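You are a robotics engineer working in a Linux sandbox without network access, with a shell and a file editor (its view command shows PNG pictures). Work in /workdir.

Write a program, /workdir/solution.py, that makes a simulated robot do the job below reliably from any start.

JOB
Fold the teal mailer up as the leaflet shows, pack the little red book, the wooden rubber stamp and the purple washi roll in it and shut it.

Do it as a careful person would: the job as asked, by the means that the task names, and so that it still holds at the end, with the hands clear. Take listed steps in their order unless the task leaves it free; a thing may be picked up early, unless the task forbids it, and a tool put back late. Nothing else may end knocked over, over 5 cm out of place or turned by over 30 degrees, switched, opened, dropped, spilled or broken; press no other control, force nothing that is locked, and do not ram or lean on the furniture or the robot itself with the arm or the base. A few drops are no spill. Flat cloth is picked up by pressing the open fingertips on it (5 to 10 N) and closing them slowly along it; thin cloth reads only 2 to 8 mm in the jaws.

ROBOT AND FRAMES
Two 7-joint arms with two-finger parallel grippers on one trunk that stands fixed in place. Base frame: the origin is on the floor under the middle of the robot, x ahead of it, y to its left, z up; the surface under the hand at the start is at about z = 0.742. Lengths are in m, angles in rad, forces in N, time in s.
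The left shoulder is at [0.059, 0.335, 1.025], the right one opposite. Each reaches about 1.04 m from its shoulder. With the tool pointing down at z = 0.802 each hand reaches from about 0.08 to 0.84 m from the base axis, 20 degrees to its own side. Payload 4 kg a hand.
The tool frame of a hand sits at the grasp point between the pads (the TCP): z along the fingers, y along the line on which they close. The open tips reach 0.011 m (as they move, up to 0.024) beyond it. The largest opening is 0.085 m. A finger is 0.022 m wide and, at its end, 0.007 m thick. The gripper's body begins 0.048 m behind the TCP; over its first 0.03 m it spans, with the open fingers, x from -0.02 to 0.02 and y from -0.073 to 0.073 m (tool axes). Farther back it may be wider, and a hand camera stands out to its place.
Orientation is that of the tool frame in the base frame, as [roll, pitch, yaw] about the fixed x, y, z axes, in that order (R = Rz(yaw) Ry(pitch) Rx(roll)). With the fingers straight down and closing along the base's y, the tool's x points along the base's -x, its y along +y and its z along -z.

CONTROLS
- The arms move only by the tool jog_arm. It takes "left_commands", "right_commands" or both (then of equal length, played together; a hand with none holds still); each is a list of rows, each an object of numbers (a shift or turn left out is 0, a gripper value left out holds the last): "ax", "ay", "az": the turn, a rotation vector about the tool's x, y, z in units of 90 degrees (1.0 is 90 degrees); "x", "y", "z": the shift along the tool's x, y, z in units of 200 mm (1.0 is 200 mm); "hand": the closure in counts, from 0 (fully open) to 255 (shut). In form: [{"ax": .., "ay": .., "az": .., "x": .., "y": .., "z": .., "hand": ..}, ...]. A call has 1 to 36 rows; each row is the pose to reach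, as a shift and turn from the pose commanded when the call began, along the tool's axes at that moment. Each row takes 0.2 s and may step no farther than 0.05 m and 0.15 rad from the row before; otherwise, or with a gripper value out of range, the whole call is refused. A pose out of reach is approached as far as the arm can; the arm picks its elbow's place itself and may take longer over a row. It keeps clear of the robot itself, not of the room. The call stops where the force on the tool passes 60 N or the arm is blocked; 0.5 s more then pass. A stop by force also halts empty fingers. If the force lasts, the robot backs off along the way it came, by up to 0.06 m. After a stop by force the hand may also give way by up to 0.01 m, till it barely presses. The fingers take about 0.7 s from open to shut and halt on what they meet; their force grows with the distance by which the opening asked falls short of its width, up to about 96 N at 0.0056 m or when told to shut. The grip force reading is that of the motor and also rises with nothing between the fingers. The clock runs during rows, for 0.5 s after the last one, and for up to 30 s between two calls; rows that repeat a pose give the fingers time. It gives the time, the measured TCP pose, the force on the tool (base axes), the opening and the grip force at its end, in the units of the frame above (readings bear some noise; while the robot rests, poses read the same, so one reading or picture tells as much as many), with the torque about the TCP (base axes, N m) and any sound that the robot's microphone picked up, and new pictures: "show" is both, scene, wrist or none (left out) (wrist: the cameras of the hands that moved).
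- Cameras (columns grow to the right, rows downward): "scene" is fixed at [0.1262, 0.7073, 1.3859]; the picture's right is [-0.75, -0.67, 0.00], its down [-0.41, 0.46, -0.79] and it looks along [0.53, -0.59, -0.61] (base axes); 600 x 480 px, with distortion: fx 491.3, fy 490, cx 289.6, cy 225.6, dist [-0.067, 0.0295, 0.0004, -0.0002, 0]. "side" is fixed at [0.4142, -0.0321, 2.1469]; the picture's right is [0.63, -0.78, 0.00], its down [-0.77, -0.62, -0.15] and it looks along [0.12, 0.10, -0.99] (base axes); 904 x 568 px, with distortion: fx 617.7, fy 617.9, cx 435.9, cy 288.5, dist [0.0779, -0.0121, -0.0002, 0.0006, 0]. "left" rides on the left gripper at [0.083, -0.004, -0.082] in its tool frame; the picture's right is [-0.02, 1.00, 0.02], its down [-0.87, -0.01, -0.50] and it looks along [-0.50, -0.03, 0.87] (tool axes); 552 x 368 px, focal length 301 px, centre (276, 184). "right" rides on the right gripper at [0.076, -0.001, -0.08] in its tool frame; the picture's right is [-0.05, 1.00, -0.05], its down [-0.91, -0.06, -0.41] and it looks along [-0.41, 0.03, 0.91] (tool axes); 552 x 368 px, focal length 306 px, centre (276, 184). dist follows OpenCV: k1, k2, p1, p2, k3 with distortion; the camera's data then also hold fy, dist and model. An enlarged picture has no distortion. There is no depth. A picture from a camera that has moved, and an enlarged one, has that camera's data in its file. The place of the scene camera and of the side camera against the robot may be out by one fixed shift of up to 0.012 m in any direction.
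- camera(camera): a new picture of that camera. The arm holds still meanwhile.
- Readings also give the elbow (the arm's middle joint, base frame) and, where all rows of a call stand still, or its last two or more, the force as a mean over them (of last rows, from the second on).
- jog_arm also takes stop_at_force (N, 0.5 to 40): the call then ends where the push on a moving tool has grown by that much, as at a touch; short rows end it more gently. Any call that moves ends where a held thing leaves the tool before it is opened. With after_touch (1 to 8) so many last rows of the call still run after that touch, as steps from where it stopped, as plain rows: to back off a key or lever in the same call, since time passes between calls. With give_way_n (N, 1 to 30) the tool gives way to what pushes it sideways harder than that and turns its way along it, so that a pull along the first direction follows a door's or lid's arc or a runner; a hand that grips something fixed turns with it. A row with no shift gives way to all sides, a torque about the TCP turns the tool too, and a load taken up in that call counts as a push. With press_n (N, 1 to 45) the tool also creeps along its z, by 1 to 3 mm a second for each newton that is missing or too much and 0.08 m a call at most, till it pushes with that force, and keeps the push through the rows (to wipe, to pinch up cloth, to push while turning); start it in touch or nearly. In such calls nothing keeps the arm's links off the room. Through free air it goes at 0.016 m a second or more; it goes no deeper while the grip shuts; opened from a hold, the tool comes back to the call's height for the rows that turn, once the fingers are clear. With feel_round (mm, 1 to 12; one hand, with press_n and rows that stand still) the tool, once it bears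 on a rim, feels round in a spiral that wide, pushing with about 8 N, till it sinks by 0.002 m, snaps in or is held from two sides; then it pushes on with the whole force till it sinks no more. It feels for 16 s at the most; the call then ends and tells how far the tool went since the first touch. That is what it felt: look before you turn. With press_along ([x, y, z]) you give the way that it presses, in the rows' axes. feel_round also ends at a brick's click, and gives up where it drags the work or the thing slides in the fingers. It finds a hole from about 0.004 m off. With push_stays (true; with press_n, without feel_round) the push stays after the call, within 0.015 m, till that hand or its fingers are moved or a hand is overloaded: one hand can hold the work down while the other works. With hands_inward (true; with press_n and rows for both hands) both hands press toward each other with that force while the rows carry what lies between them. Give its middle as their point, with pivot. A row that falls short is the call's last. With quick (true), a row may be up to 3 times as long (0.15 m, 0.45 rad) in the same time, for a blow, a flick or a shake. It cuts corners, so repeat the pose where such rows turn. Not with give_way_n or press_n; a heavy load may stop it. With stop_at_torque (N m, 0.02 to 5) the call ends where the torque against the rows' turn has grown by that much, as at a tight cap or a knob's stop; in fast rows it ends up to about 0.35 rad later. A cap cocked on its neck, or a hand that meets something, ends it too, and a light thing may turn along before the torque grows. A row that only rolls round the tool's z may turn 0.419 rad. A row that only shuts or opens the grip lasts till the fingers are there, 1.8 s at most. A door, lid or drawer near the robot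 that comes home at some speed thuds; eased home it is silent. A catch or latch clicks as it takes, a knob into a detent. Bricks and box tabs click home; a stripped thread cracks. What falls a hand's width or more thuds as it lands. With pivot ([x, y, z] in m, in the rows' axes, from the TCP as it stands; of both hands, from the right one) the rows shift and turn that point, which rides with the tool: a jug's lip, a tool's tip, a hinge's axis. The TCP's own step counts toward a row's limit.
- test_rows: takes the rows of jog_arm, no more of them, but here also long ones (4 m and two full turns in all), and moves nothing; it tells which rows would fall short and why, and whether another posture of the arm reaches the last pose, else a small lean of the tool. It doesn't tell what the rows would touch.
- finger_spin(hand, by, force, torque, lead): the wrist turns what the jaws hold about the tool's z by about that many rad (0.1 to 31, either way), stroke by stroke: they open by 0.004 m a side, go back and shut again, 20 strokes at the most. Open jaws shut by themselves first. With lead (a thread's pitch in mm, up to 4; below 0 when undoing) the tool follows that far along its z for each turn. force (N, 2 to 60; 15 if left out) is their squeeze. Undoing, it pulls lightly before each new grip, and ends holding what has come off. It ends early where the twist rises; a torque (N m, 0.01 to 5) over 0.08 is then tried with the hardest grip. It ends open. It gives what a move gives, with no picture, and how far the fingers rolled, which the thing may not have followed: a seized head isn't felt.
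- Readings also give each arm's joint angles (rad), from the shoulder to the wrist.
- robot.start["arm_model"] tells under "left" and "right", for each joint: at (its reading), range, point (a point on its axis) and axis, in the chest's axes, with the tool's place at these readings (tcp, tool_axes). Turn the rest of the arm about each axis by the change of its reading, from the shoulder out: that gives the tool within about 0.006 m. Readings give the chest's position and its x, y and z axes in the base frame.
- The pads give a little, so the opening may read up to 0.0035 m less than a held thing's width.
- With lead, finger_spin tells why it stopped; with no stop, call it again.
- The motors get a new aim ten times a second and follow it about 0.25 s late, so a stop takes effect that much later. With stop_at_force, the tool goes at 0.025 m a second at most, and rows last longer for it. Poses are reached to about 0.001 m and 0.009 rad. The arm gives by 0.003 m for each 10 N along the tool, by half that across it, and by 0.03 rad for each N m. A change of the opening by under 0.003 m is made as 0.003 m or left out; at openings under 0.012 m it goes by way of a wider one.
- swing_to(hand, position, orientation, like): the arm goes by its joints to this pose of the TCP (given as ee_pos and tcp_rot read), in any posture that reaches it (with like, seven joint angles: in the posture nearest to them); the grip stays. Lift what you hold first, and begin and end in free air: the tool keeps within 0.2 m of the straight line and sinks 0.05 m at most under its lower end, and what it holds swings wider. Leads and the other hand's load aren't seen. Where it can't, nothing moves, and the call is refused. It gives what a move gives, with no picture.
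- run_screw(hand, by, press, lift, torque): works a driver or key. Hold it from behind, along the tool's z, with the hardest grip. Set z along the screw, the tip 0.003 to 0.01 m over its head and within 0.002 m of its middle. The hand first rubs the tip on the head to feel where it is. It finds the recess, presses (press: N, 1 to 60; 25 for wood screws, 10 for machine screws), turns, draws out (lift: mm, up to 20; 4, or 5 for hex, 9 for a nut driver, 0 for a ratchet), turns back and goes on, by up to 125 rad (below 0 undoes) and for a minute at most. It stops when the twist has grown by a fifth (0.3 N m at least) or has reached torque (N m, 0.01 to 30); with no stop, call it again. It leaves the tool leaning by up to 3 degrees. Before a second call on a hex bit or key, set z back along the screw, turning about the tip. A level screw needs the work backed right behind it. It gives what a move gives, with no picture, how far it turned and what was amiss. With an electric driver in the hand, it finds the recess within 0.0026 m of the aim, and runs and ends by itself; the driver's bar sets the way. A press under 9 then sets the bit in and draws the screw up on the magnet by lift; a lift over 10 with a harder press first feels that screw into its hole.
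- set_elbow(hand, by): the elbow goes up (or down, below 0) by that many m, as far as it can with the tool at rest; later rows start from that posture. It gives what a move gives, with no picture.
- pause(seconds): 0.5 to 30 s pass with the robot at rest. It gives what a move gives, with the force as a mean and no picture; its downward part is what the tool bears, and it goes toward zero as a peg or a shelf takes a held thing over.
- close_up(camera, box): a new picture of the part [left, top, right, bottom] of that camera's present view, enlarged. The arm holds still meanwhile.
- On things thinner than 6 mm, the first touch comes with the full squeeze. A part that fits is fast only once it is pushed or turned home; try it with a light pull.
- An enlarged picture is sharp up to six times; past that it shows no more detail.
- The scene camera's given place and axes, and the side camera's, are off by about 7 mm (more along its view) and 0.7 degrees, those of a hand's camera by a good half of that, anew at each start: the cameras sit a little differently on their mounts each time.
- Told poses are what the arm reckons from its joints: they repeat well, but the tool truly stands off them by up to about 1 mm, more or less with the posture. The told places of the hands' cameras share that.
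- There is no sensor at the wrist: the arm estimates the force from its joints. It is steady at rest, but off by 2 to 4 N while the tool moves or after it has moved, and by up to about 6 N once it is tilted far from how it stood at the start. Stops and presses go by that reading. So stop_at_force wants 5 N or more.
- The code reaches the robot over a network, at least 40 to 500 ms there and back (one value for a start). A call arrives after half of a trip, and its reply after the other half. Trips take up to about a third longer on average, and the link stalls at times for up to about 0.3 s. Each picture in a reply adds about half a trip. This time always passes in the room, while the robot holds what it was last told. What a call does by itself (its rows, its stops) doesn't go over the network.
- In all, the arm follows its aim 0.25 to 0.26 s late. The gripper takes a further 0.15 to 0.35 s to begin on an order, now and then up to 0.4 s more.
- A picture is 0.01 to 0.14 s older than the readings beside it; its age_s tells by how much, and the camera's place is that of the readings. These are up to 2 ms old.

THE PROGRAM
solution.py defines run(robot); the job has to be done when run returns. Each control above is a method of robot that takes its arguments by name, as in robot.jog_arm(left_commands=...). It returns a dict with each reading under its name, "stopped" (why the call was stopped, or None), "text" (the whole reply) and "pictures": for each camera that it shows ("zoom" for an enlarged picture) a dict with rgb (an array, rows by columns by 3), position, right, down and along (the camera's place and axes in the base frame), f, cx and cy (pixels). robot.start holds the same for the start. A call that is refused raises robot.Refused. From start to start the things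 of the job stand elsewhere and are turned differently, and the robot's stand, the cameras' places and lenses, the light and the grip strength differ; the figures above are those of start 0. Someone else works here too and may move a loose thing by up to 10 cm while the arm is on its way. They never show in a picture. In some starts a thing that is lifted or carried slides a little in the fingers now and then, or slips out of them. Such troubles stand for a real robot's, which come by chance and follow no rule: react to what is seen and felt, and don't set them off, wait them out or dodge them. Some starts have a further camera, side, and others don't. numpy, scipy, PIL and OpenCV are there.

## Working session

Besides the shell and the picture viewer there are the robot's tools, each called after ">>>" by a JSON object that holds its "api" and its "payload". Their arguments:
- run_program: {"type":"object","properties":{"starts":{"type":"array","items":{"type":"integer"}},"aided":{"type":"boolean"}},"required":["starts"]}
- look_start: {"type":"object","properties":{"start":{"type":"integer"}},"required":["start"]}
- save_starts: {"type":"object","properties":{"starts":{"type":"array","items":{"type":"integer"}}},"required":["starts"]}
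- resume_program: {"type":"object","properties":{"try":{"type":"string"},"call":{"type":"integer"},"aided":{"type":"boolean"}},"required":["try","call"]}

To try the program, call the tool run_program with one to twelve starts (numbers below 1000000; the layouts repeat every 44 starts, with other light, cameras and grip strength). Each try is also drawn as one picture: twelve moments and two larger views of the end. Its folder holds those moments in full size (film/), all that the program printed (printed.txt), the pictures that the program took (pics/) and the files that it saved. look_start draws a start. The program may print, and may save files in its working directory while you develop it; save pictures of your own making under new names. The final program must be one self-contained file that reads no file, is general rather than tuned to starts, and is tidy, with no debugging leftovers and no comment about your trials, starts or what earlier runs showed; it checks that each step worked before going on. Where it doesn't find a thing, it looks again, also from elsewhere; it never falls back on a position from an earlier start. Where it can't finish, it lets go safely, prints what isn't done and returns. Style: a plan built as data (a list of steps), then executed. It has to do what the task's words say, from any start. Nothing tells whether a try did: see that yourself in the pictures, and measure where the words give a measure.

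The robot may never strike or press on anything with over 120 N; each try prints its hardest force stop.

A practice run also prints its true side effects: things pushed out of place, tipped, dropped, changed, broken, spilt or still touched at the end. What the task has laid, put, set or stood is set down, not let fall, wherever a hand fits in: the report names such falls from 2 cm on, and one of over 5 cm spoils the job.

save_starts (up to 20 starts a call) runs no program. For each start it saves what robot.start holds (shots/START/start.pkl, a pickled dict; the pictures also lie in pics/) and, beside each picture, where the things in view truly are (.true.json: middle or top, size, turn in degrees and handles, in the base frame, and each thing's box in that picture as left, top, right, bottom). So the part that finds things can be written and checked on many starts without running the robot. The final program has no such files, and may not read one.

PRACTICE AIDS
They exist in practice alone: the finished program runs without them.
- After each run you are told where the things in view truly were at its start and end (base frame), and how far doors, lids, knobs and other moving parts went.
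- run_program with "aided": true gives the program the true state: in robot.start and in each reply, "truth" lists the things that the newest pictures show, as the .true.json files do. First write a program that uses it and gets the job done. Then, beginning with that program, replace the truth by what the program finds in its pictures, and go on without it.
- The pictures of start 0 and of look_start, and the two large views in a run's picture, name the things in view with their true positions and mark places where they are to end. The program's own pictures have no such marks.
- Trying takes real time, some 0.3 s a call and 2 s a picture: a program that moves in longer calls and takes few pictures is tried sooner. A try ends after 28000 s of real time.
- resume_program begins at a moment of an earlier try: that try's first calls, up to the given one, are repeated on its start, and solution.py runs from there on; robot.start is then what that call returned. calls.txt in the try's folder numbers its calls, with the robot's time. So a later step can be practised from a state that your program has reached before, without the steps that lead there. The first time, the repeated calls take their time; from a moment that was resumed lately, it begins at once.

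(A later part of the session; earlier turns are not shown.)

View /workdir/runs/041_start19/film.png

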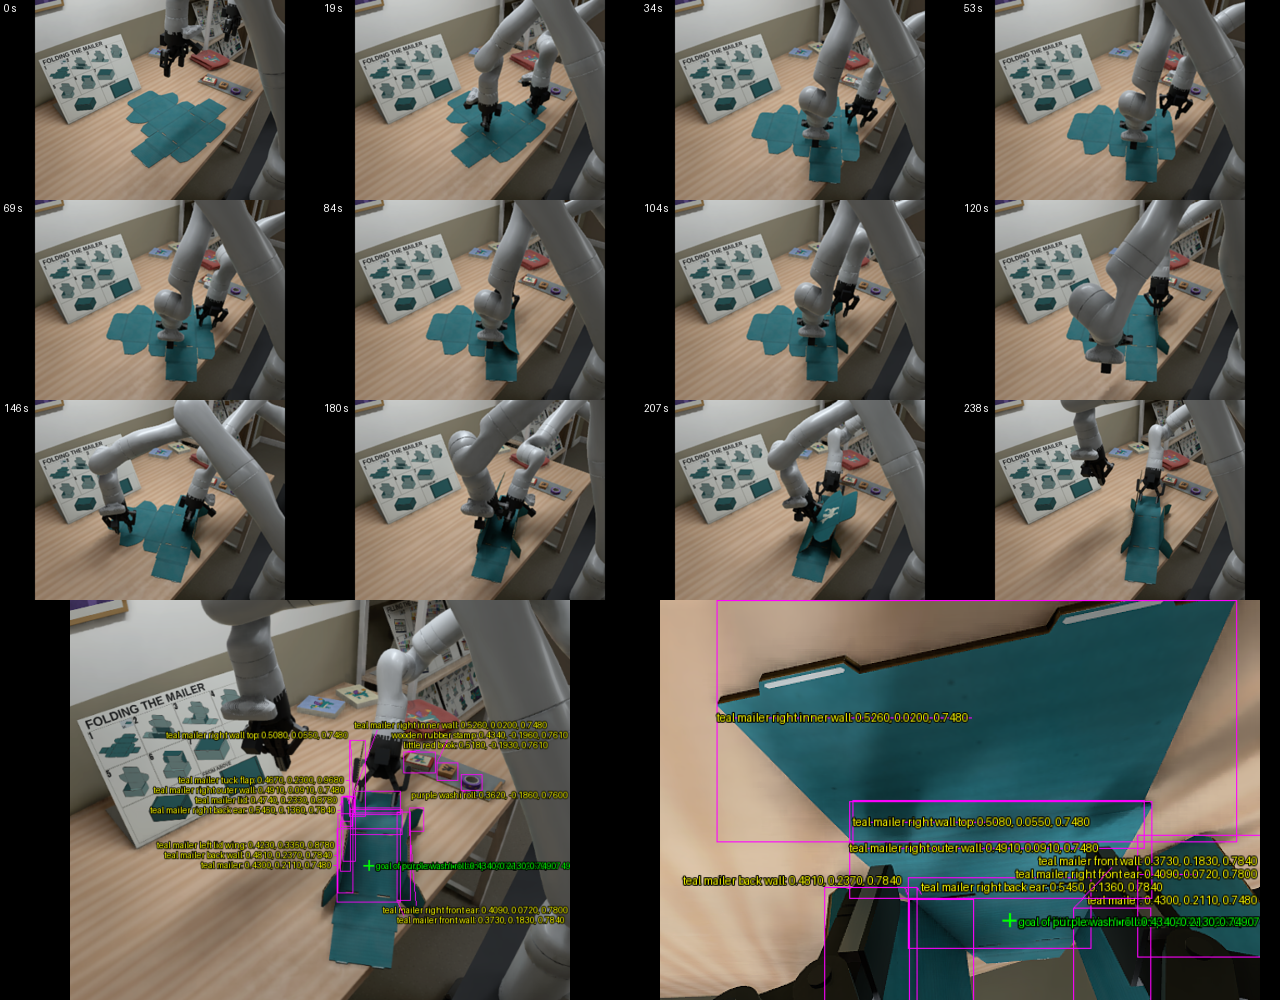

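```bash
cd /workdir && wc -l src/*.py && cat src/d_fold.py
```

```text
  321 src/a_core.py
  337 src/b_see.py
  115 src/c_things.py
  404 src/d_fold.py
  176 src/e_pack.py
  137 src/f_shut.py
  145 src/z_plan.py
 1635 total

# ---------------------------------------------------------------- ways of handling card

def moved(pose, by):
    return pose._replace(tcp=pose.tcp + by)


def drawn_back(pose, by):
    return moved(pose, -by * pose.rotation[:, 2])


def travel(job, height=130, **goals):
    """Up, across and down to a pose, with one hand or both."""
    paths = {}
    for hand, goal in goals.items():
        now = job.hands.asked(hand)
        paths[hand] = [pose._replace(tcp=pose.tcp + Z * max(0, height - tips_of(pose)[2])) for pose in (now, goal)] + [goal]
    job.hands.go_freely(paths)


def travel_round(job, **goals):
    """Up, out to the hand's own side where it has room to turn, and in and down to a pose."""
    paths = {}
    for hand, goal in goals.items():
        raised = [pose._replace(tcp=pose.tcp + Z * max(0, 100 - tips_of(pose)[2])) for pose in (job.hands.asked(hand), goal)]
        aside = [pose._replace(tcp=pose.tcp + SIDE[hand] * Y * max(0, 230 - SIDE[hand] * (pose.tcp - 60 * pose.rotation[:, 2])[1])) for pose in raised]
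        paths[hand] = [raised[0], *aside, raised[1], goal]
    job.hands.go_freely(paths)


def over(spot, rotation, width, height):
    """The pose with the lowest edge of the fingertips at this height over a spot."""
    lowest = HALF_FINGER * abs(rotation[2, 0]) + (width / 2 + TIP) * abs(rotation[2, 1])
    return tips_at((*spot, height + lowest), rotation, width)


def press(job, hand, force):
    """Lower a hand that is in touch, or nearly, till it bears down with this force."""
    for _ in range(6):
        missing = force - job.hands.force(hand)[2]
        if missing < 4:
            return
        job.hands.go(hand, job.hands.shifted(hand, -Z * min(8, 0.45 * missing)), step=4)


def hold_down(job, hand, force):
    """Press the fingertips, which stand a little over the card, down on it."""
    pose = job.hands.asked(hand)
    job.hands.go(hand, over(tips_of(pose)[:2], pose.rotation, pose.width, CARD - 0.4 * force), step=5)
    press(job, hand, force)
    job.look()


def let_go(job, hand, height=15):
    hands = job.hands
    sunk = hands.tips(hand)[2] - tips_of(hands.asked(hand))[2]
    hands.go(hand, hands.shifted(hand, Z * (sunk + height)), step=12)


def pad_at(point, toward, rotation, width):
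    """The pose that puts the end of the pad which faces this way at the point."""
    across = rotation[:, 1] * np.sign(rotation[:, 1] @ toward)
    return tips_at(point + across * width / 2, rotation, width)


class Edge(namedtuple("Edge", "panel spot inward rotation width")):
    """Where a pad takes a flat panel by a cut edge, and how the hand stands for it."""

    def pad(self, point):
        return pad_at(point, self.inward, self.rotation, self.width)

    def beside(self, gap, height):
        return self.pad(np.append(self.spot, height) - self.inward * gap)


def lift_by_edge(job, hand, edge, push, angle):
    """Press a pad against a cut edge, raise the panel by it and let it sink back as far as it will."""
    hands, inward = job.hands, edge.inward
    hands.go(hand, edge.beside(6, -0.8), edge.beside(3, -0.8), step=5)
    free, depth, given = hands.force(hand), -3.0, 0.0
    for _ in range(8):
        missing = push - (free - hands.force(hand)) @ inward
        if missing < 1 or given > 18:
            break
        press(job, OTHER[hand], 40)
        depth += np.clip(0.9 * missing, 2, 7)
        hands.go(hand, edge.beside(-depth, -0.8), step=3)
        given = depth + (hands.tips(hand) - tips_of(hands.asked(hand))) @ inward
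    crease = job.mailer.crease(edge.panel, edge.spot)
    crease = crease._replace(point=crease.point + inward * given)
    contact = np.append(edge.spot, -0.5) + inward * depth
    way = [(0, a) for a in spread(1, angle, 3)] + [(5, angle - 7), (15, angle - 17), (30, angle - 27)]
    hands.go(hand, *[edge.pad(crease.carry(contact - inward * away, a)) for away, a in way], step=15)


def start_crease(job, hand, edge, on_floor, push, angle, enough):
    """While the other hand holds the floor down, lift a flat panel till it stays far enough up for a finger to get behind it."""
    hands, other = job.hands, OTHER[hand]
    travel(job, 100, **{hand: edge.beside(8, 15), other: on_floor})
    hold_down(job, other, 40)
    place = job.mailer.origin.copy()
    for attempt in range(5):
        with suppress(Failed):
            lift_by_edge(job, hand, edge, push, angle + 4 * (attempt > 0))
        job.mailer.bend[edge.panel] = 2 * enough
        lifted = job.stands(edge.panel, enough, 70)
        slid = np.linalg.norm(job.mailer.origin - place) > 16
        if slid or hands.force(other)[2] < 20:
            let_go(job, other)
            hands.go_freely({other: [on_floor]})
            hold_down(job, other, 40)
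            place = job.mailer.origin.copy()
        if lifted:
            return
        push *= 0.7 if slid or push > 20 else 1.3
        travel(job, 100, **{hand: edge.beside(8, 15)})
    raise Failed(f"the {edge.panel} wall would not lift")


def against(crease, angle, radius, rotation):
    """The pose in which the shut fingertips bear on a panel's back."""
    ahead = crease.ahead(angle)
    stand_out = max(finger_stands_out(rotation, s * rotation[:, 1], ahead) for s in (1, -1))
    return tips_at(crease.back_face(angle, radius) - ahead * stand_out, rotation)


def behind_edge(crease, angle, radius, overlap):
    """Where a pad's end is that overlaps a rising panel's edge, and bears on its back once it is past upright."""
    if angle < 90:
        return crease.back_face(angle, radius) - overlap * Z
    return crease.back_face(angle, radius - overlap)


def crease_down(job, hand, pose_at, angle, last):
    """Press a wall over, slowly as the card yields, and keep it there till its crease has set."""
    hands = job.hands
    for _ in range(16):
        if np.linalg.norm(hands.force(hand)) < 32:
            angle = min(angle + 5, last)
        hands.go(hand, pose_at(angle), step=1.5, rest=2)
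        if angle == last:
            break
    hands.go(hand, pose_at(angle), rest=25)


def hold_front_wall(job, hand):
    """Take the mailer by its front wall, from the other hand if that holds it."""
    hands, other, s = job.hands, OTHER[hand], SIDE[hand]

    def astride(width):
        return tips_at((-59.7, 42 * s, 45), stance(90 * s, (-1, 25 * s)), width)

    ready = moved(astride(44), -5 * X)
    if job.holder:
        travel_round(job, **{hand: ready})
    else:
        hands.go(hand, moved(ready, (-70, 120 * s, 90)), moved(ready, (-40, 0, 60)), moved(ready, 40 * Z), ready)
    hands.go(hand, *map(astride, spread(40, 0.7, 5)), rest=4)
    if job.holder:
        hands.go(other, hands.shifted(other, width=30), rest=4)
    hands.go(hand, hands.shifted(hand, -4 * Z))
    job.holder = hand
    job.look()


def leave_front_wall(job):
    hands, hand = job.hands, job.holder
    hands.go(hand, hands.shifted(hand, 3 * Z), hands.shifted(hand, 3 * Z, 30), rest=4)
    hands.go(hand, hands.shifted(hand, 45 * Z), hands.shifted(hand, (-70, 0, 70)), hands.shifted(hand, (-70, 170 * SIDE[hand], 90)))
    job.holder = None


# ---------------------------------------------------------------- the folds

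FACING = 20


def square_up(job):
    """Push the flat blank by two corners till it faces the robot, within easy reach and clear of the tray."""
    hands, mailer = job.hands, job.mailer
    x, y, z = mailer.origin
    goal = np.array([max(425, min(x - 22, job.tray[0] - 75)), max(np.clip(y, 210, 270), job.tray[1] + 355), z])
    for _ in range(3):
        start, yaw = mailer.origin.copy(), mailer.yaw
        if abs(FACING - yaw) < 3 and np.all(np.abs(goal - start) < (12, 20, 99)):
            return
        stages = [Mailer(start + (goal - start) * part, yaw + (FACING - yaw) * part) for part in spread(0, 1, 0.1)]
        ready, paths = {}, {}
        for hand, s in SIDE.items():
            inward = X * np.sign(stages[5].from_base(stages[6].to_base((0, 158 * s, 0)))[0])
            rotation = stance(0, 16 * inward[:2])
            pushing = over((-72 * inward[0], 159 * s), rotation, 0, -0.5)
            ready[hand] = moved(pushing, (-6 * inward[0], 5 * s, 15))
            path = [moved(ready[hand], -15 * Z)]
            path += [Pose(mailer.from_base(stage.to_base(pushing.tcp)), turn(Z, stage.yaw - yaw) @ rotation, 0) for stage in stages]
            paths[hand] = path + [moved(path[-1], 5 * (s * Y - inward) + up * Z) for up in (0, 50)]
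        travel(job, 60, **ready)
        hands.go_together(paths, step=12)
        mailer.origin, mailer.yaw = goal.copy(), FACING
        job.look(slid=10)
    if abs(FACING - mailer.yaw) > 8:
        raise Failed("the blank would not turn")


def raise_front(job):
    hands, mailer = job.hands, job.mailer
    edge = Edge("front", (-132, -30), X, stance(-90, (-7, 0)), 45)
    start_crease(job, "right", edge, over((42, 12), stance(90, (0, 32)), 0, 10), 17, 65, 14)
    crease, start = mailer.crease("front", edge.spot), mailer.bend["front"]

    def push(angle, away=0):
        part = np.interp(angle, (40, 100), (0, 1))
        tip = behind_edge(crease, angle, 70, 12) - X * away - Y * 12 * part
        return pad_at(tip, X, stance(-90, (-7, -17 * part)), edge.width)

    hands.go("right", push(start, 14), push(start, 3), *[push(a) for a in spread(start, 150, 6)], step=20)
    crease_down(job, "right", push, 150, 175)
    hands.go("right", *[push(a) for a in spread(165, 65, 10)])
    mailer.bend.update({"front": 92, "left front ear": -44, "right front ear": -44})
    job.check("front", 72, 110)


def straighten(job):
    """A slippery blank turns while its front wall is bent: turn it back by that wall."""
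    let_go(job, "left")
    if abs(job.mailer.yaw - FACING) > 3.5:
        job.hands.go("left", job.hands.shifted("left", (40, 60, 100)), job.hands.shifted("left", (60, 200, 120)))
        job.hands.go("right", job.hands.shifted("right", (-40, 0, 80)))
        job.look("front")
        hold_front_wall(job, "right")
        slide_mailer(job, *job.mailer.origin[:2], FACING, 0)
        leave_front_wall(job)


def raise_back(job):
    hands, mailer = job.hands, job.mailer
    inward = np.array([-cos(19), -sin(19), 0])
    edge = Edge("back", (234.5, 103), inward, stance(109, -7 * inward[:2]), 45)
    start_crease(job, "left", edge, over((-15, 5), stance(180, (-10, -15)), 0, 10), 12, 56, 5)
    crease, start = mailer.crease("back", edge.spot), mailer.bend["back"] + 0.6 * mailer.bend["lid"]

    def push(angle, away=0, up=0):
        part = np.interp(angle, (25, 70), (0, 1))
        tip = behind_edge(crease, angle, 172, 14) + (away, 0, up)
        return pad_at(tip, inward, stance(109 - 19 * part, (7, 2 + 23 * part)), edge.width)

    hands.go("left", push(start, 16), push(start, 4), *[push(a) for a in spread(start, 98, 4)], step=20, rest=12)
    hands.go("left", *[push(a) for a in spread(90, 56, 8)], push(56, 25, 30))
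    mailer.bend["back"] = 44
    job.check("back", 30, 70)


def overfold_back(job):
    hands, mailer = job.hands, job.mailer
    crease, start = mailer.crease("back", (0, 10)), mailer.bend["back"] + 0.7 * mailer.bend["lid"]

    def leaning(angle):
        return stance(90, (np.interp(angle, (40, 100, 130, 160), (-5, 20, 20, 0)), 10))

    def by_flap(angle, away=(0, 0, 0)):
        return tips_at(behind_edge(crease, angle, 251, 18) + BACKING * X + away, leaning(angle))

    def on_back(angle, radius):
        return against(crease, angle, radius, leaning(angle))

    let_go(job, "right")
    travel(job, 100, right=over((0, -172), stance(-90, (0, -30)), 70, 10), left=by_flap(start, (30, 110, -50)))
    hold_down(job, "right", 25)
    hands.go("left", by_flap(start, (30, 0, 0)), *[by_flap(a) for a in spread(start, 90, 6)],
             *[on_back(a, 233) for a in spread(96, 126, 6)], on_back(128, 140), on_back(128, 60))
    crease_down(job, "left", lambda angle: on_back(angle, 60), 135, 180)
    hands.go("left", *[on_back(a, 60) for a in spread(165, 125, 10)], on_back(120, 140), *[on_back(a, 233) for a in spread(116, 68, 8)])
    mailer.bend.update({"back": 96, "lid": -10, "left back ear": -45, "right back ear": -45})
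    let_go(job, "right")
    job.check("back", 70, 110)


def slide_mailer(job, x, y, yaw, from_tray):
    """Slide the mailer by its front wall to where both arms have room at its sides."""
    hands, mailer = job.hands, job.mailer
    held = hands.asked(job.holder)
    hands.go(job.holder, moved(held, 4 * Z))
    mailer.origin[:2], mailer.yaw = (x, max(y, job.tray[1] + from_tray)), yaw
    hands.go(job.holder, moved(held, 4 * Z), moved(held, 4 * Z), held, step=12)
    job.look()


def at_ear(hand, wall, angle, radius=44):
    """The pose in which the side of the shut fingers bears on an ear, low down."""
    s, outward = SIDE[hand], PANELS[wall].out
    crease = Crease(59 * outward + 95 * s * Y + 27 * Z, s * Y, -outward)
    lean = np.interp(angle, (0, 120), (-12, -10) if wall == "back" else (14, 5))
    return against(crease, angle, radius, stance(12 * s, (lean, 54 * s)))


def fold_ear(job, hand, wall):
    """Sweep an ear round till it lies against its wall, so that it springs back to square."""
    hands, name = job.hands, f"{hand} {wall} ear"
    way = [(0, 85), (-34, 88), (-50, 68), (-40, 50), *[(a, np.interp(a, (-30, 120), (47, 40))) for a in spread(-30, 176, 8)]]
    back = [*[(a, 40) for a in spread(166, 76, 10)], (30, 90)]
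    for _ in range(2):
        hands.go(hand, *[at_ear(hand, wall, *place) for place in way], step=20, rest=22)
        hands.go(hand, *[at_ear(hand, wall, *place) for place in back])
        job.mailer.bend[name] = 97
        if job.stands(name, 60, 130):
            return
    raise Failed(f"the {name} would not stay in")


def fold_ears(job, hand):
    outside = at_ear(hand, "back", 15, 100)
    travel_round(job, **{hand: outside})
    job.look()
    if job.mailer.bend["back"] > 85:
        inside = [tips_at((x, 84 * SIDE[hand], 42), outside.rotation) for x in (15, 54, 30)]
        job.hands.go(hand, *inside, outside, step=20)
        job.mailer.bend["back"] = 83
        job.look()
    fold_ear(job, hand, "back")
    fold_ear(job, hand, "front")


def square_back_wall(job, hand):
    """Folding its ears leaves the back wall leaning out: push it upright again by a wing of the lid."""
    s = SIDE[hand]

    def push(angle):
        return pad_at(job.mailer.bent(back=angle).spot(hand + " wing", (208, 132 * s, 0)), -X, stance(90 * s, (0, 35 * s)), 45)

    travel_round(job, **{hand: moved(push(68), 60 * s * Y)})
    job.look()
    job.hands.go(hand, *[push(a) for a in spread(68, 89, 3)], rest=2)
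    job.hands.go(hand, push(82), moved(push(82), 60 * s * Y))
    job.mailer.bend["back"] = 89
    job.check("back", 78, 100)


def behind_side_wall(mailer, hand, angle):
    """The pose in which the back of the inner finger bears on the free edge of a rising side wall."""
    s = SIDE[hand]
    rotation = stance(0, (0, s * np.interp(angle, (45, 75), (38, 20))))
    edge = mailer.crease(hand + " outer", (-20, 0)).back_face(angle, 153)
    overlap = np.interp(angle, (40, 80), (25, 18))
    tip = edge + overlap * rotation[:, 2] - s * BACKING * rotation[:, 1]
    return pad_at(tip, s * Y, rotation, np.interp(angle, (25, 70), (0, 75)))


def raise_side(job, hand):
    """Tip the mailer by its front wall, so that a finger gets under the side wall, and swing the wall up."""
    hands, mailer, s = job.hands, job.mailer, SIDE[hand]
    far_edge, under = Crease(-98.2 * s * Y, s * Y, Z), behind_side_wall(mailer, hand, 12.5)
    beside = moved(under, 25 * s * Y)
    travel_round(job, **{hand: moved(beside, 25 * Z)})
    for angle in (7, 10, 13):
        job.look()
        held = hands.asked(job.holder)
        level, tipped = (Pose(far_edge.carry(held.tcp + 4 * Z, a), turn(X, s * a) @ held.rotation, held.width) for a in (0, angle))
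        hands.go_together({job.holder: [level, tipped], hand: [moved(beside, 25 * Z), beside, beside, under]}, step=8)
        caught = s * (hands.tips(hand) - tips_of(under))[1] > 3
        if caught:
            hands.go(hand, beside, step=8)
        hands.go(job.holder, level, held, step=4)
        if not caught:
            break
    else:
        raise Failed(f"the finger does not get under the {hand} wall")
    hands.go(hand, *[behind_side_wall(mailer, hand, a) for a in spread(15, 90, 4)])
    mailer.bend.update({hand + " outer": 85, hand + " top": 6, hand + " inner": 6})
    job.check(hand + " outer", 55, 115)


def roll_side(job, hand):
    """Bend the inner wall over with one finger, pinch it to the outer wall and press its tabs home."""
    hands, mailer, s = job.hands, job.mailer, SIDE[hand]

    def roll(angle):
        inner = Crease(np.array([-20, s * np.interp(angle, (0, 120), (98.2, 91.6)), np.interp(angle, (60, 140), (79, 75.5))]), Z, -s * Y)
        lean = np.interp(angle, (90, 150), (20, -7))
        rotation = stance(0, (np.interp(angle, (0, 80), (0, -8)), lean * s))
        ahead = inner.ahead(angle)
        tip = inner.back_face(angle, 61) - ahead * finger_stands_out(rotation, s * rotation[:, 1], ahead)
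        return pad_at(tip, s * Y, rotation, (100 - s * tip[1]) / cos(lean) - 37 * sin(min(lean, 0)) if angle > 80 else 75)

    pinch = tips_at((-20, 97 * s, 21), stance(0, (-8, -7 * s)), 10)
    guide = pad_at((-10, 92.5 * s, 19), s * Y, stance(0, (-20, 0)), 13.5)
    home, rolled = hands.clicks + 2, {hand + " top": 90, hand + " inner": 90}
    hands.go(hand, *map(roll, spread(10, 90, 8)), *map(roll, spread(94, 144, 4)), step=20)
    for force in (22, 32, 42):
        hands.go(hand, *map(roll, spread(147, 180, 3)), pinch, rest=5)
        job.lock({"front": 90, **{f"{hand} {part}": 90 for part in ("outer", "front ear", "back ear")}, hand + " top": 73, hand + " inner": 107})
        job.look()
        hands.go(hand, pinch._replace(width=guide.width), rest=3)
        hands.go(hand, guide, moved(guide, -12 * Z), step=2)
        press(job, hand, force)
        hands.go(hand, hands.asked(hand), rest=4)
        hands.go(hand, guide, guide._replace(width=35), rest=4)
        if hands.clicks >= home:
            break
    hands.go(hand, hands.shifted(hand, 70 * Z), tips_at((-40, 240 * s, 120), stance(0, (0, 15 * s))), step=25)
    mailer.bend.update(rolled)
    if hands.clicks < home:
        job.check(hand + " inner", 75, 120)
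    job.lock(rolled)
    job.look()
```

```bash
cd /workdir && cat src/a_core.py && cat src/z_plan.py && cat dev/x1.py && cat dev/b2
```

```text
"""Fold a roll-end mailer, pack three things in it and shut it.

Lengths are in mm and angles in degrees, except where the robot is spoken to. The work is laid out in
the mailer's frame: origin on the table under the middle of its floor, x to the lid, y to the left, z up.
"""
import re
from collections import namedtuple
from contextlib import suppress

import cv2
import numpy as np
from scipy.optimize import minimize
from scipy.spatial.transform import Rotation

X, Y, Z = np.eye(3)
SIDE = {"left": 1, "right": -1}
OTHER = {"left": "right", "right": "left"}


class Failed(Exception):
    """A step did not do what it should."""


def sin(angle):
    return np.sin(np.radians(angle))


def cos(angle):
    return np.cos(np.radians(angle))


def bearing(vector):
    return np.degrees(np.arctan2(vector[1], vector[0]))


def wrap(angle, period=360):
    return (angle + period / 2) % period - period / 2


def turn(axis, angle=1.0):
    """The rotation about an axis by its length times the angle."""
    return Rotation.from_rotvec(np.radians(np.asarray(axis, float) * angle)).as_matrix()


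def spread(first, last, step):
    """Even steps from first to last, both included."""
    return np.linspace(first, last, int(np.ceil(abs(last - first) / step)) + 1)


# ---------------------------------------------------------------- the mailer

CARD = 3.0
Panel = namedtuple("Panel", "parent hinge out outline")


def cut_blank():
    """The panels as they lie flat: parent, a point of the crease, the way out from it, the outline."""
    def panel(parent, hinge, out, outline, flip=(1, 1)):
        return Panel(parent, np.append(np.multiply(hinge, flip), CARD / 2),
                     np.append(np.multiply(out, flip), 0.0), np.multiply(outline, flip).astype(float))

    def mirrored(half, flip):
        return half + [tuple(np.multiply(corner, flip)) for corner in reversed(half)]

    ear = [(63, 95), (131, 95), (128, 126), (114.5, 149.5), (66.5, 149.5), (63, 146)]
    inner = [(56.3, 177.9), (53.2, 249.5), (43, 249.5), (41, 252.5), (23, 252.5), (21, 249.5)]
    wing = [(135, 87), (137, 100), (143, 113), (152, 125), (165, 138), (182, 151), (218, 151), (240, 87)]
    front = [(-59, 95), (-132, 95), (-132, 12), (-123.5, 8.5), (-120, 2)]
    flap = [(246.7, 83), (293, 83), (303, 80), (310, 73), (313, 63)]
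    panels = {
        "floor": panel(None, (0, 0), (1, 0), mirrored([(-59, 98.2), (59, 98.2)], (1, -1))),
        "front": panel("floor", (-59, 0), (-1, 0), mirrored(front, (1, -1))),
        "back": panel("floor", (59, 0), (1, 0), mirrored([(59, 95), (132, 95)], (1, -1))),
        "lid": panel("back", (132, 0), (1, 0), mirrored([(132, 87), (246.7, 87)], (1, -1))),
        "flap": panel("lid", (246.7, 0), (1, 0), mirrored(flap, (1, -1))),
    }
    for side, s in SIDE.items():
        panels[side + " front ear"] = panel("front", (59, 95), (0, 1), ear, (-1, s))
        panels[side + " back ear"] = panel("back", (59, 95), (0, 1), ear, (1, s))
        panels[side + " outer"] = panel("floor", (0, 98.2), (0, 1), mirrored([(60.5, 98.2), (60.5, 171.3)], (-1, 1)), (1, s))
        panels[side + " top"] = panel(side + " outer", (0, 171.3), (0, 1), mirrored([(56.3, 171.3), (56.3, 177.9)], (-1, 1)), (1, s))
        panels[side + " inner"] = panel(side + " top", (0, 177.9), (0, 1), mirrored(inner, (-1, 1)), (1, s))
        panels[side + " wing"] = panel("lid", (132, 87), (0, 1), wing, (1, s))
    return panels


PANELS = cut_blank()


class Mailer:
    """What is known of the mailer: where it is and how far each crease is bent."""

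    def __init__(self, origin=(0, 0, 0), yaw=0.0):
        self.origin = np.array(origin, float)
        self.yaw = yaw
        self.bend = dict.fromkeys(PANELS, 0.0)

    @property
    def axes(self):
        return turn(Z, self.yaw)

    def to_base(self, points):
        return np.asarray(points, float) @ self.axes.T + self.origin

    def from_base(self, points):
        return (np.asarray(points, float) - self.origin) @ self.axes

    def placements(self):
        """For each panel, the rotation and shift that take it from lying flat to where it is now."""
        placed = {}
        for name, panel in PANELS.items():
            rotation, shift = placed.get(panel.parent, (np.eye(3), np.zeros(3)))
            bent = rotation @ turn(np.cross(panel.out, Z), self.bend[name])
            placed[name] = bent, shift + (rotation - bent) @ panel.hinge
        return placed

    def bent(self, **bends):
        """The mailer as it would be with these creases bent otherwise."""
        other = Mailer(self.origin, self.yaw)
        other.bend = {**self.bend, **bends}
        return other

    def spot(self, name, point):
        """Where a point of a panel, given as on the flat blank, is now."""
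        rotation, shift = self.placements()[name]
        return rotation @ point + shift

    def crease(self, name, at=None):
        """A panel's crease as it stands now, abreast of the point of the flat blank that is given."""
        panel = PANELS[name]
        rotation, shift = self.placements()[panel.parent]
        point = panel.hinge if at is None else np.append(at, CARD / 2)
        point = point - panel.out * ((point - panel.hinge) @ panel.out)
        return Crease(rotation @ point + shift, rotation @ panel.out, rotation @ Z)


class Crease(namedtuple("Crease", "point out up")):
    """A point on a crease, the way its panel runs when unbent, and the way it bends from there."""

    def along(self, angle):
        return self.out * cos(angle) + self.up * sin(angle)

    def ahead(self, angle):
        return self.along(angle + 90)

    def back_face(self, angle, radius):
        return self.point + radius * self.along(angle) - CARD / 2 * self.ahead(angle)

    def carry(self, point, angle):
        """Where a point gets to that turns about the crease by this angle."""
        return self.point + turn(np.cross(self.out, self.up), angle) @ (point - self.point)


# ---------------------------------------------------------------- the hands

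SHOULDER = {hand: (59, 335 * s, 1025) for hand, s in SIDE.items()}
ARM, WRIST, OPEN = 705.0, 310.0, 85.0
TIP, BACKING, HALF_FINGER = 7.0, 12.0, 11.0
Pose = namedtuple("Pose", "tcp rotation width")
SHORT = re.compile(r"as far as the arm can: row (\d+).*?short by ([\d.]+) m and ([\d.]+) rad")


def stance(camera, lean=(0, 0)):
    """A hand pointing down with its camera at this bearing, then leaning so far toward x and y."""
    return turn([-lean[1], lean[0], 0]) @ turn(Z, camera) @ np.diag([1.0, -1.0, -1.0])


def stance_angles(hand, rotation):
    """The camera's bearing, within the wrist's range, and the lean of a hand."""
    up = -rotation[:, 2]
    lean = up[:2] / max(np.hypot(*up[:2]), 1e-9) * np.degrees(np.arccos(np.clip(up[2], -1, 1)))
    camera = bearing(turn([lean[1], -lean[0], 0]) @ rotation[:, 0])
    middle = -45 * SIDE[hand]
    return np.array([middle + wrap(camera - middle), *lean])


def tip_reach(width):
    """How far the fingertips stand beyond the TCP at this opening."""
    return 11 + 57 * (np.sqrt(1 - (max(width, 0) / 114 - 0.0976) ** 2) - 0.7617)


def tips_at(point, rotation, width=0.0):
    """The pose that puts the middle between the fingertips at the point."""
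    return Pose(np.asarray(point, float) - rotation[:, 2] * tip_reach(width), rotation, width)


def tips_of(pose):
    return pose.tcp + pose.rotation[:, 2] * tip_reach(pose.width)


def finger_stands_out(rotation, back, direction):
    """How far a fingertip, whose back faces the given way, stands out in a direction from the end of its pad."""
    x, _, z = rotation.T @ direction
    y = back @ direction
    return max(HALF_FINGER * abs(x) + TIP * max(y, 0), 7 * abs(x) + BACKING * y - 9 * z)


class Hands:
    """Moves the hands through poses that are given in the mailer's frame."""

    def __init__(self, robot, mailer):
        self.robot, self.mailer = robot, mailer
        self.reading = robot.start
        self.aim = {hand: self.read_pose(hand) for hand in SIDE}
        self.clicks = 0

    def read_pose(self, hand):
        return Pose(np.array(self.reading[hand + "_ee_pos"]) * 1000,
                    Rotation.from_euler("xyz", self.reading[hand + "_tcp_rot"]).as_matrix(),
                    self.reading[hand + "_gripper_width"] * 1000)

    def heard(self, reply):
        self.clicks += reply["text"].count("click")
        return reply

    def take_aim_from_reading(self, hand):
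        self.aim[hand] = self.read_pose(hand)._replace(width=self.aim[hand].width)

    def swing(self, hand, pose, like):
        goal = Pose(self.mailer.to_base(pose.tcp), self.mailer.axes @ pose.rotation, self.aim[hand].width)
        self.reading = self.robot.swing_to(hand=hand, position=(goal.tcp / 1000).tolist(), like=list(like),
                                           orientation=Rotation.from_matrix(goal.rotation).as_euler("xyz").tolist())
        self.aim[hand] = goal

    def in_mailer_frame(self, pose):
        return Pose(self.mailer.from_base(pose.tcp), self.mailer.axes.T @ pose.rotation, pose.width)

    def asked(self, hand):
        return self.in_mailer_frame(self.aim[hand])

    def tips(self, hand):
        return tips_of(self.in_mailer_frame(self.read_pose(hand)))

    def width(self, hand):
        return self.read_pose(hand).width

    def force(self, hand):
        return np.array(self.reading[hand + "_wrist_force"]) @ self.mailer.axes

    def shifted(self, hand, by=(0, 0, 0), width=None):
        pose = self.asked(hand)
        return Pose(pose.tcp + by, pose.rotation, pose.width if width is None else width)

    def within_reach(self, hand, pose):
        """The pose, drawn level toward the shoulder as far as the arm's length calls for."""
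        wrist = pose.tcp - WRIST * pose.rotation[:, 2] - self.mailer.from_base(SHOULDER[hand])
        level = np.hypot(*wrist[:2])
        return pose._replace(tcp=pose.tcp - (wrist - wrist[2] * Z) * max(0, 1 - np.sqrt(ARM ** 2 - wrist[2] ** 2) / level))

    def go(self, hand, *poses, **options):
        return self.go_together({hand: poses}, **options)

    def go_freely(self, paths):
        """A move that ends in free air, where it shows if the robot has shifted its aim on some earlier touch."""
        self.go_together(paths)
        for hand in paths:
            if np.linalg.norm(self.read_pose(hand).tcp - self.aim[hand].tcp) > 2.0:
                try:
                    self.swing(hand, self.asked(hand), self.reading[hand + "_joint angles"])
                except self.robot.Refused:
                    self.take_aim_from_reading(hand)

    def go_together(self, paths, step=40.0, rest=0, **options):
        """Follow a list of poses with each hand. Tells whether they got to the end without a touch or a loss."""
        rows, undisturbed = self.cut_into_rows(paths, step), True
        rows += rows[-1:] * rest
        while rows:
            chunk = rows[:36]
            commands = {hand + "_commands": [self.row(hand, poses[hand]) for poses in chunk] for hand in paths}
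            self.reading = self.heard(self.robot.jog_arm(**commands, **options))
            self.aim.update(chunk[-1])
            stopped, short = self.reading["stopped"] or "", SHORT.search(self.reading["text"])
            if not stopped and not short:
                rows = rows[36:]
                continue
            aims = dict(self.aim)
            for hand in SIDE:
                if hand in paths or stopped and np.linalg.norm(self.force(hand)) < 10:
                    self.take_aim_from_reading(hand)
            if "left the tool" in stopped:
                row = re.search(r"row (\d+)", stopped)
                rows, undisturbed = rows[(int(row[1]) if row else len(chunk)) - 1:], False
            elif stopped and "stop_at_force" in options:
                return False
            elif stopped or float(short[2]) > 0.008 or float(short[3]) > 0.12:
                raise Failed("a move fell short: " + (stopped or "out of reach"))
            else:
                rows = rows[int(short[1]):]
            paths = {hand: [self.in_mailer_frame(poses.get(hand, aims[hand])) for poses in rows] for hand in (SIDE if stopped else paths)}
            rows = self.cut_into_rows(paths, 40)
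        return undisturbed

    def cut_into_rows(self, paths, step):
        rows, now = [], {hand: self.aim[hand] for hand in paths}
        for index in range(max(map(len, paths.values()))):
            legs, count = {}, 1
            for hand, poses in paths.items():
                pose = poses[min(index, len(poses) - 1)]
                goal = Pose(self.mailer.to_base(pose.tcp), self.mailer.axes @ pose.rotation, pose.width)
                start, end = (np.array([*p.tcp, *stance_angles(hand, p.rotation), p.width]) for p in (now[hand], goal))
                change = end - start
                count = max(count, np.linalg.norm(change[:3]) / step, np.linalg.norm(change[3:6]) / 8.0)
                legs[hand], now[hand] = (start, change), goal
            count = int(np.ceil(count - 1e-6))
            while True:
                cut = [{hand: Pose(v[:3], stance(v[3], v[4:6]), v[6]) for hand, (start, change) in legs.items()
                        for v in [start + change * k / count]} for k in range(count + 1)]
                if all(np.trace(a[hand].rotation.T @ b[hand].rotation) > 1 + 2 * np.cos(0.146)
                       for a, b in zip(cut, cut[1:]) for hand in legs):
                    break
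                count += 1
            rows += cut[1:]
        return rows

    def row(self, hand, pose):
        aim = self.aim[hand]
        shift = aim.rotation.T @ (pose.tcp - aim.tcp) / 200
        twist = Rotation.from_matrix(aim.rotation.T @ pose.rotation).as_rotvec() / (np.pi / 2)
        closure = np.clip(255 * (1 - pose.width / OPEN), 0, 255)
        return dict(zip(("x", "y", "z", "ax", "ay", "az", "hand"), map(float, (*shift, *twist, closure))))


# ---------------------------------------------------------------- the plan

TABLE = 742.0
USUAL_JOINTS = (-0.3, 0.5, -0.8, 1.5, 0.4, 1.4, 2.5)


class Job:
    """The robot and all that it knows of the work."""

    def __init__(self, robot):
        self.robot = robot
        self.mailer = Mailer((0, 0, TABLE))
        self.hands = Hands(robot, self.mailer)
        self.eyes = Eyes(robot, self.hands)
        self.things, self.tray, self.covered = {}, None, 0.0
        self.holder, self.locked = None, set()

    def lock(self, bends):
        """These creases are now held at these angles."""
        self.mailer.bend.update(bends)
        self.locked |= bends.keys()

    def look(self, *worked, slid=None):
        return self.eyes.look(worked, slid or (1.5 if self.holder else 4), self.locked)

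    def stands(self, name, least, most):
        self.look(name, *["flap"] * (name == "lid"))
        return least <= self.mailer.bend[name] <= most

    def check(self, name, least, most):
        if not self.stands(name, least, most):
            raise Failed(f"the {name} panel stands at {self.mailer.bend[name]:.0f} degrees")


def stand_ready(job):
    """Bring an arm that starts in an odd posture to the usual one."""
    hands = job.hands
    for hand in SIDE:
        if np.abs(np.subtract(hands.reading[hand + "_joint angles"], USUAL_JOINTS)).max() > 1.4:
            hands.swing(hand, hands.asked(hand)._replace(rotation=stance(0)), USUAL_JOINTS[:6] + (-0.5,))


def find_mailer(job):
    """Find the flat blank in the first pictures, or else with the left hand's camera from above."""
    mailer, tracker, views = job.mailer, job.eyes.tracker, list(job.eyes.first.values())
    for viewpoint in [(560, 280), (560, 100), None]:
        match, found, view = max(((*find_blank(view, TABLE), view) for view in views), key=lambda result: result[0])
        if match > 0.55:
            break
        if viewpoint is None:
            raise Failed("the blank is nowhere to be seen")
        travel(job, 330, left=over(viewpoint, stance(0), OPEN, 330))
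        views = [job.eyes.view("left"), job.eyes.view("scene")]
    mailer.origin, mailer.yaw = found.origin, found.yaw
    tracker.fit([view], (6, 4, 3, 2, 1.5))
    tracker.fit([other for other in views if other is not view], (14, 12, 9, 6, 4, 3, 2, 1.5))


def find_things(job):
    for name in LOOKS:
        if not spot_thing(job, name, job.eyes.first["right"], (520, -170), 280):
            seek(job, name)
    job.tray = np.mean([thing.top for thing in job.things.values()], axis=0)


def survey(job):
    """See the blank from two sides with each hand, which shows how the cameras sit, and feel the table's height."""
    hands, mailer = job.hands, job.mailer
    for x, camera, height in [(-30, 140, 190), (60, -20, 90)]:
        places = {hand: over((x, 145 * s - 40), stance(-s * camera - mailer.yaw), OPEN, height) for hand, s in SIDE.items()}
        travel(job, height, **{hand: hands.within_reach(hand, place) for hand, place in places.items()})
        if job.look(slid=0.1) < 0.7:
            raise Failed("the blank does not look as it should")
    hands.go_together({hand: [over((35 * s, 120 * s - 50), places[hand].rotation, 0, height) for height in (50, 16)] for hand, s in SIDE.items()}, step=25, rest=3)
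    hands.go_together({hand: [hands.shifted(hand, -17 * Z)] for hand in SIDE}, step=4)
    for hand in SIDE:
        press(job, hand, 13)
    felt = np.mean([hands.tips(hand)[2] for hand in SIDE]) - CARD
    hands.go_together({hand: [hands.shifted(hand, 60 * Z)] for hand in SIDE}, step=20)
    job.eyes.tracker.felt_table(mailer.origin[2] + felt)


Step = namedtuple("Step", "what action arguments", defaults=[()])

PLAN = [
    Step("bring the arms to their usual posture", stand_ready),
    Step("find the blank", find_mailer),
    Step("find the things to pack", find_things),
    Step("measure where the blank lies", survey),
    Step("turn the blank to face the robot", square_up),
    Step("raise the front wall", raise_front),
    Step("set the blank straight again", straighten),
    Step("raise the back wall", raise_back),
    Step("crease the back wall", overfold_back),
    Step("take hold of the front wall", hold_front_wall, ["right"]),
    Step("draw the mailer out", slide_mailer, [500, 230, 10, 365]),
    Step("fold the left ears in", fold_ears, ["left"]),
    Step("change hands", hold_front_wall, ["left"]),
    Step("fold the right ears in", fold_ears, ["right"]),
    Step("set the back wall upright", square_back_wall, ["right"]),
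    Step("raise the right outer wall", raise_side, ["right"]),
    Step("roll the right inner wall in", roll_side, ["right"]),
    Step("change hands", hold_front_wall, ["right"]),
    Step("raise the left outer wall", raise_side, ["left"]),
    Step("roll the left inner wall in", roll_side, ["left"]),
    Step("draw the box to the tray", slide_mailer, [490, 200, 0, 295]),
    Step("let go of the front wall", leave_front_wall),
    Step("pack the book", pack, ["book"]),
    Step("pack the stamp", pack, ["stamp"]),
    Step("pack the washi roll", pack, ["roll"]),
    Step("take hold of the lid", hold_flap, ["left"]),
    Step("fold the right wing in", fold_wing, ["right"]),
    Step("change hands", hold_flap, ["right"]),
    Step("fold the left wing in", fold_wing, ["left"]),
    Step("fold the tuck flap in", fold_flap),
    Step("tuck the flap in", tuck_flap_in),
    Step("press the lid home", press_lid_home),
]


def let_go_safely(job, hand):
    """Set down whatever a hand carries, open its fingers and draw it clear."""
    hands = job.hands
    hands.take_aim_from_reading(hand)
    if hand == "right" and holds(job) and hands.width(hand) > 12:
        hands.go(hand, hands.shifted(hand, -hands.tips(hand)[2] * Z), step=5, stop_at_force=7)
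    opened = hands.shifted(hand, width=min(OPEN, hands.width(hand) + 10))
    hands.go(hand, opened, rest=5)
    hands.go(hand, drawn_back(opened, 80), moved(drawn_back(opened, 80), 60 * Z), step=5, stop_at_force=25)


def run(robot):
    job = Job(robot)
    for index, step in enumerate(PLAN):
        try:
            step.action(job, *step.arguments)
        except (Failed, robot.Refused) as trouble:
            print(f"Could not {step.what}: {trouble}.")
            print("Not done: " + "; ".join(left.what for left in PLAN[index:]) + ".")
            for hand in sorted(SIDE, key=lambda hand: hand == job.holder):
                with suppress(Failed, robot.Refused):
                    let_go_safely(job, hand)
            return
    print("The mailer is folded, packed and shut.")

def _sq(job):
    global FACING
    FACING=29; square_up(job); FACING=20
PLAN[4]=Step('turned too far',_sq)
def _giveup(job):
    hold_front_wall(job,'right')
    for hand in sorted(SIDE, key=lambda hand: hand == job.holder): let_go_safely(job,hand)
    job.look()
PLAN[9]=Step('give up',_giveup)
#!/usr/bin/env python3
# dev/b2 [last] | dev/b2 RUN first [last]
import sys,glob,base64,pickle,py_compile,os
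os.chdir('/workdir'); a=sys.argv[1:]; state=''; first=0; last=99
if len(a)==1: last=int(a[0])
if len(a)>=2:
    r=a[0].split(':'); d=glob.glob(f'runs/{int(r[0]):03d}_start'+(r[1] if len(r)>1 else '*'))[0]; first=int(a[1]); last=int(a[2]) if len(a)>2 else 99
    raw=open(glob.glob(f'{d}/**/state_{first:02d}.pkl',recursive=True)[0],'rb').read(); state=base64.b64encode(raw).decode()
    print('resume',os.path.basename(d),'call',pickle.loads(raw)['calls'])
s='\n'.join(open(f).read().rstrip('\n')+'\n' for f in sorted(glob.glob('src/*.py')))
open('solution.py','w').write(s+f'\nDEV_STATE={state!r}\nDEV_FIRST={first}\nDEV_LAST={last}\nDEV_SIDE={"SIDE" in os.environ}\n'+open('dev/harness.py').read()); py_compile.compile('solution.py',doraise=True)
```

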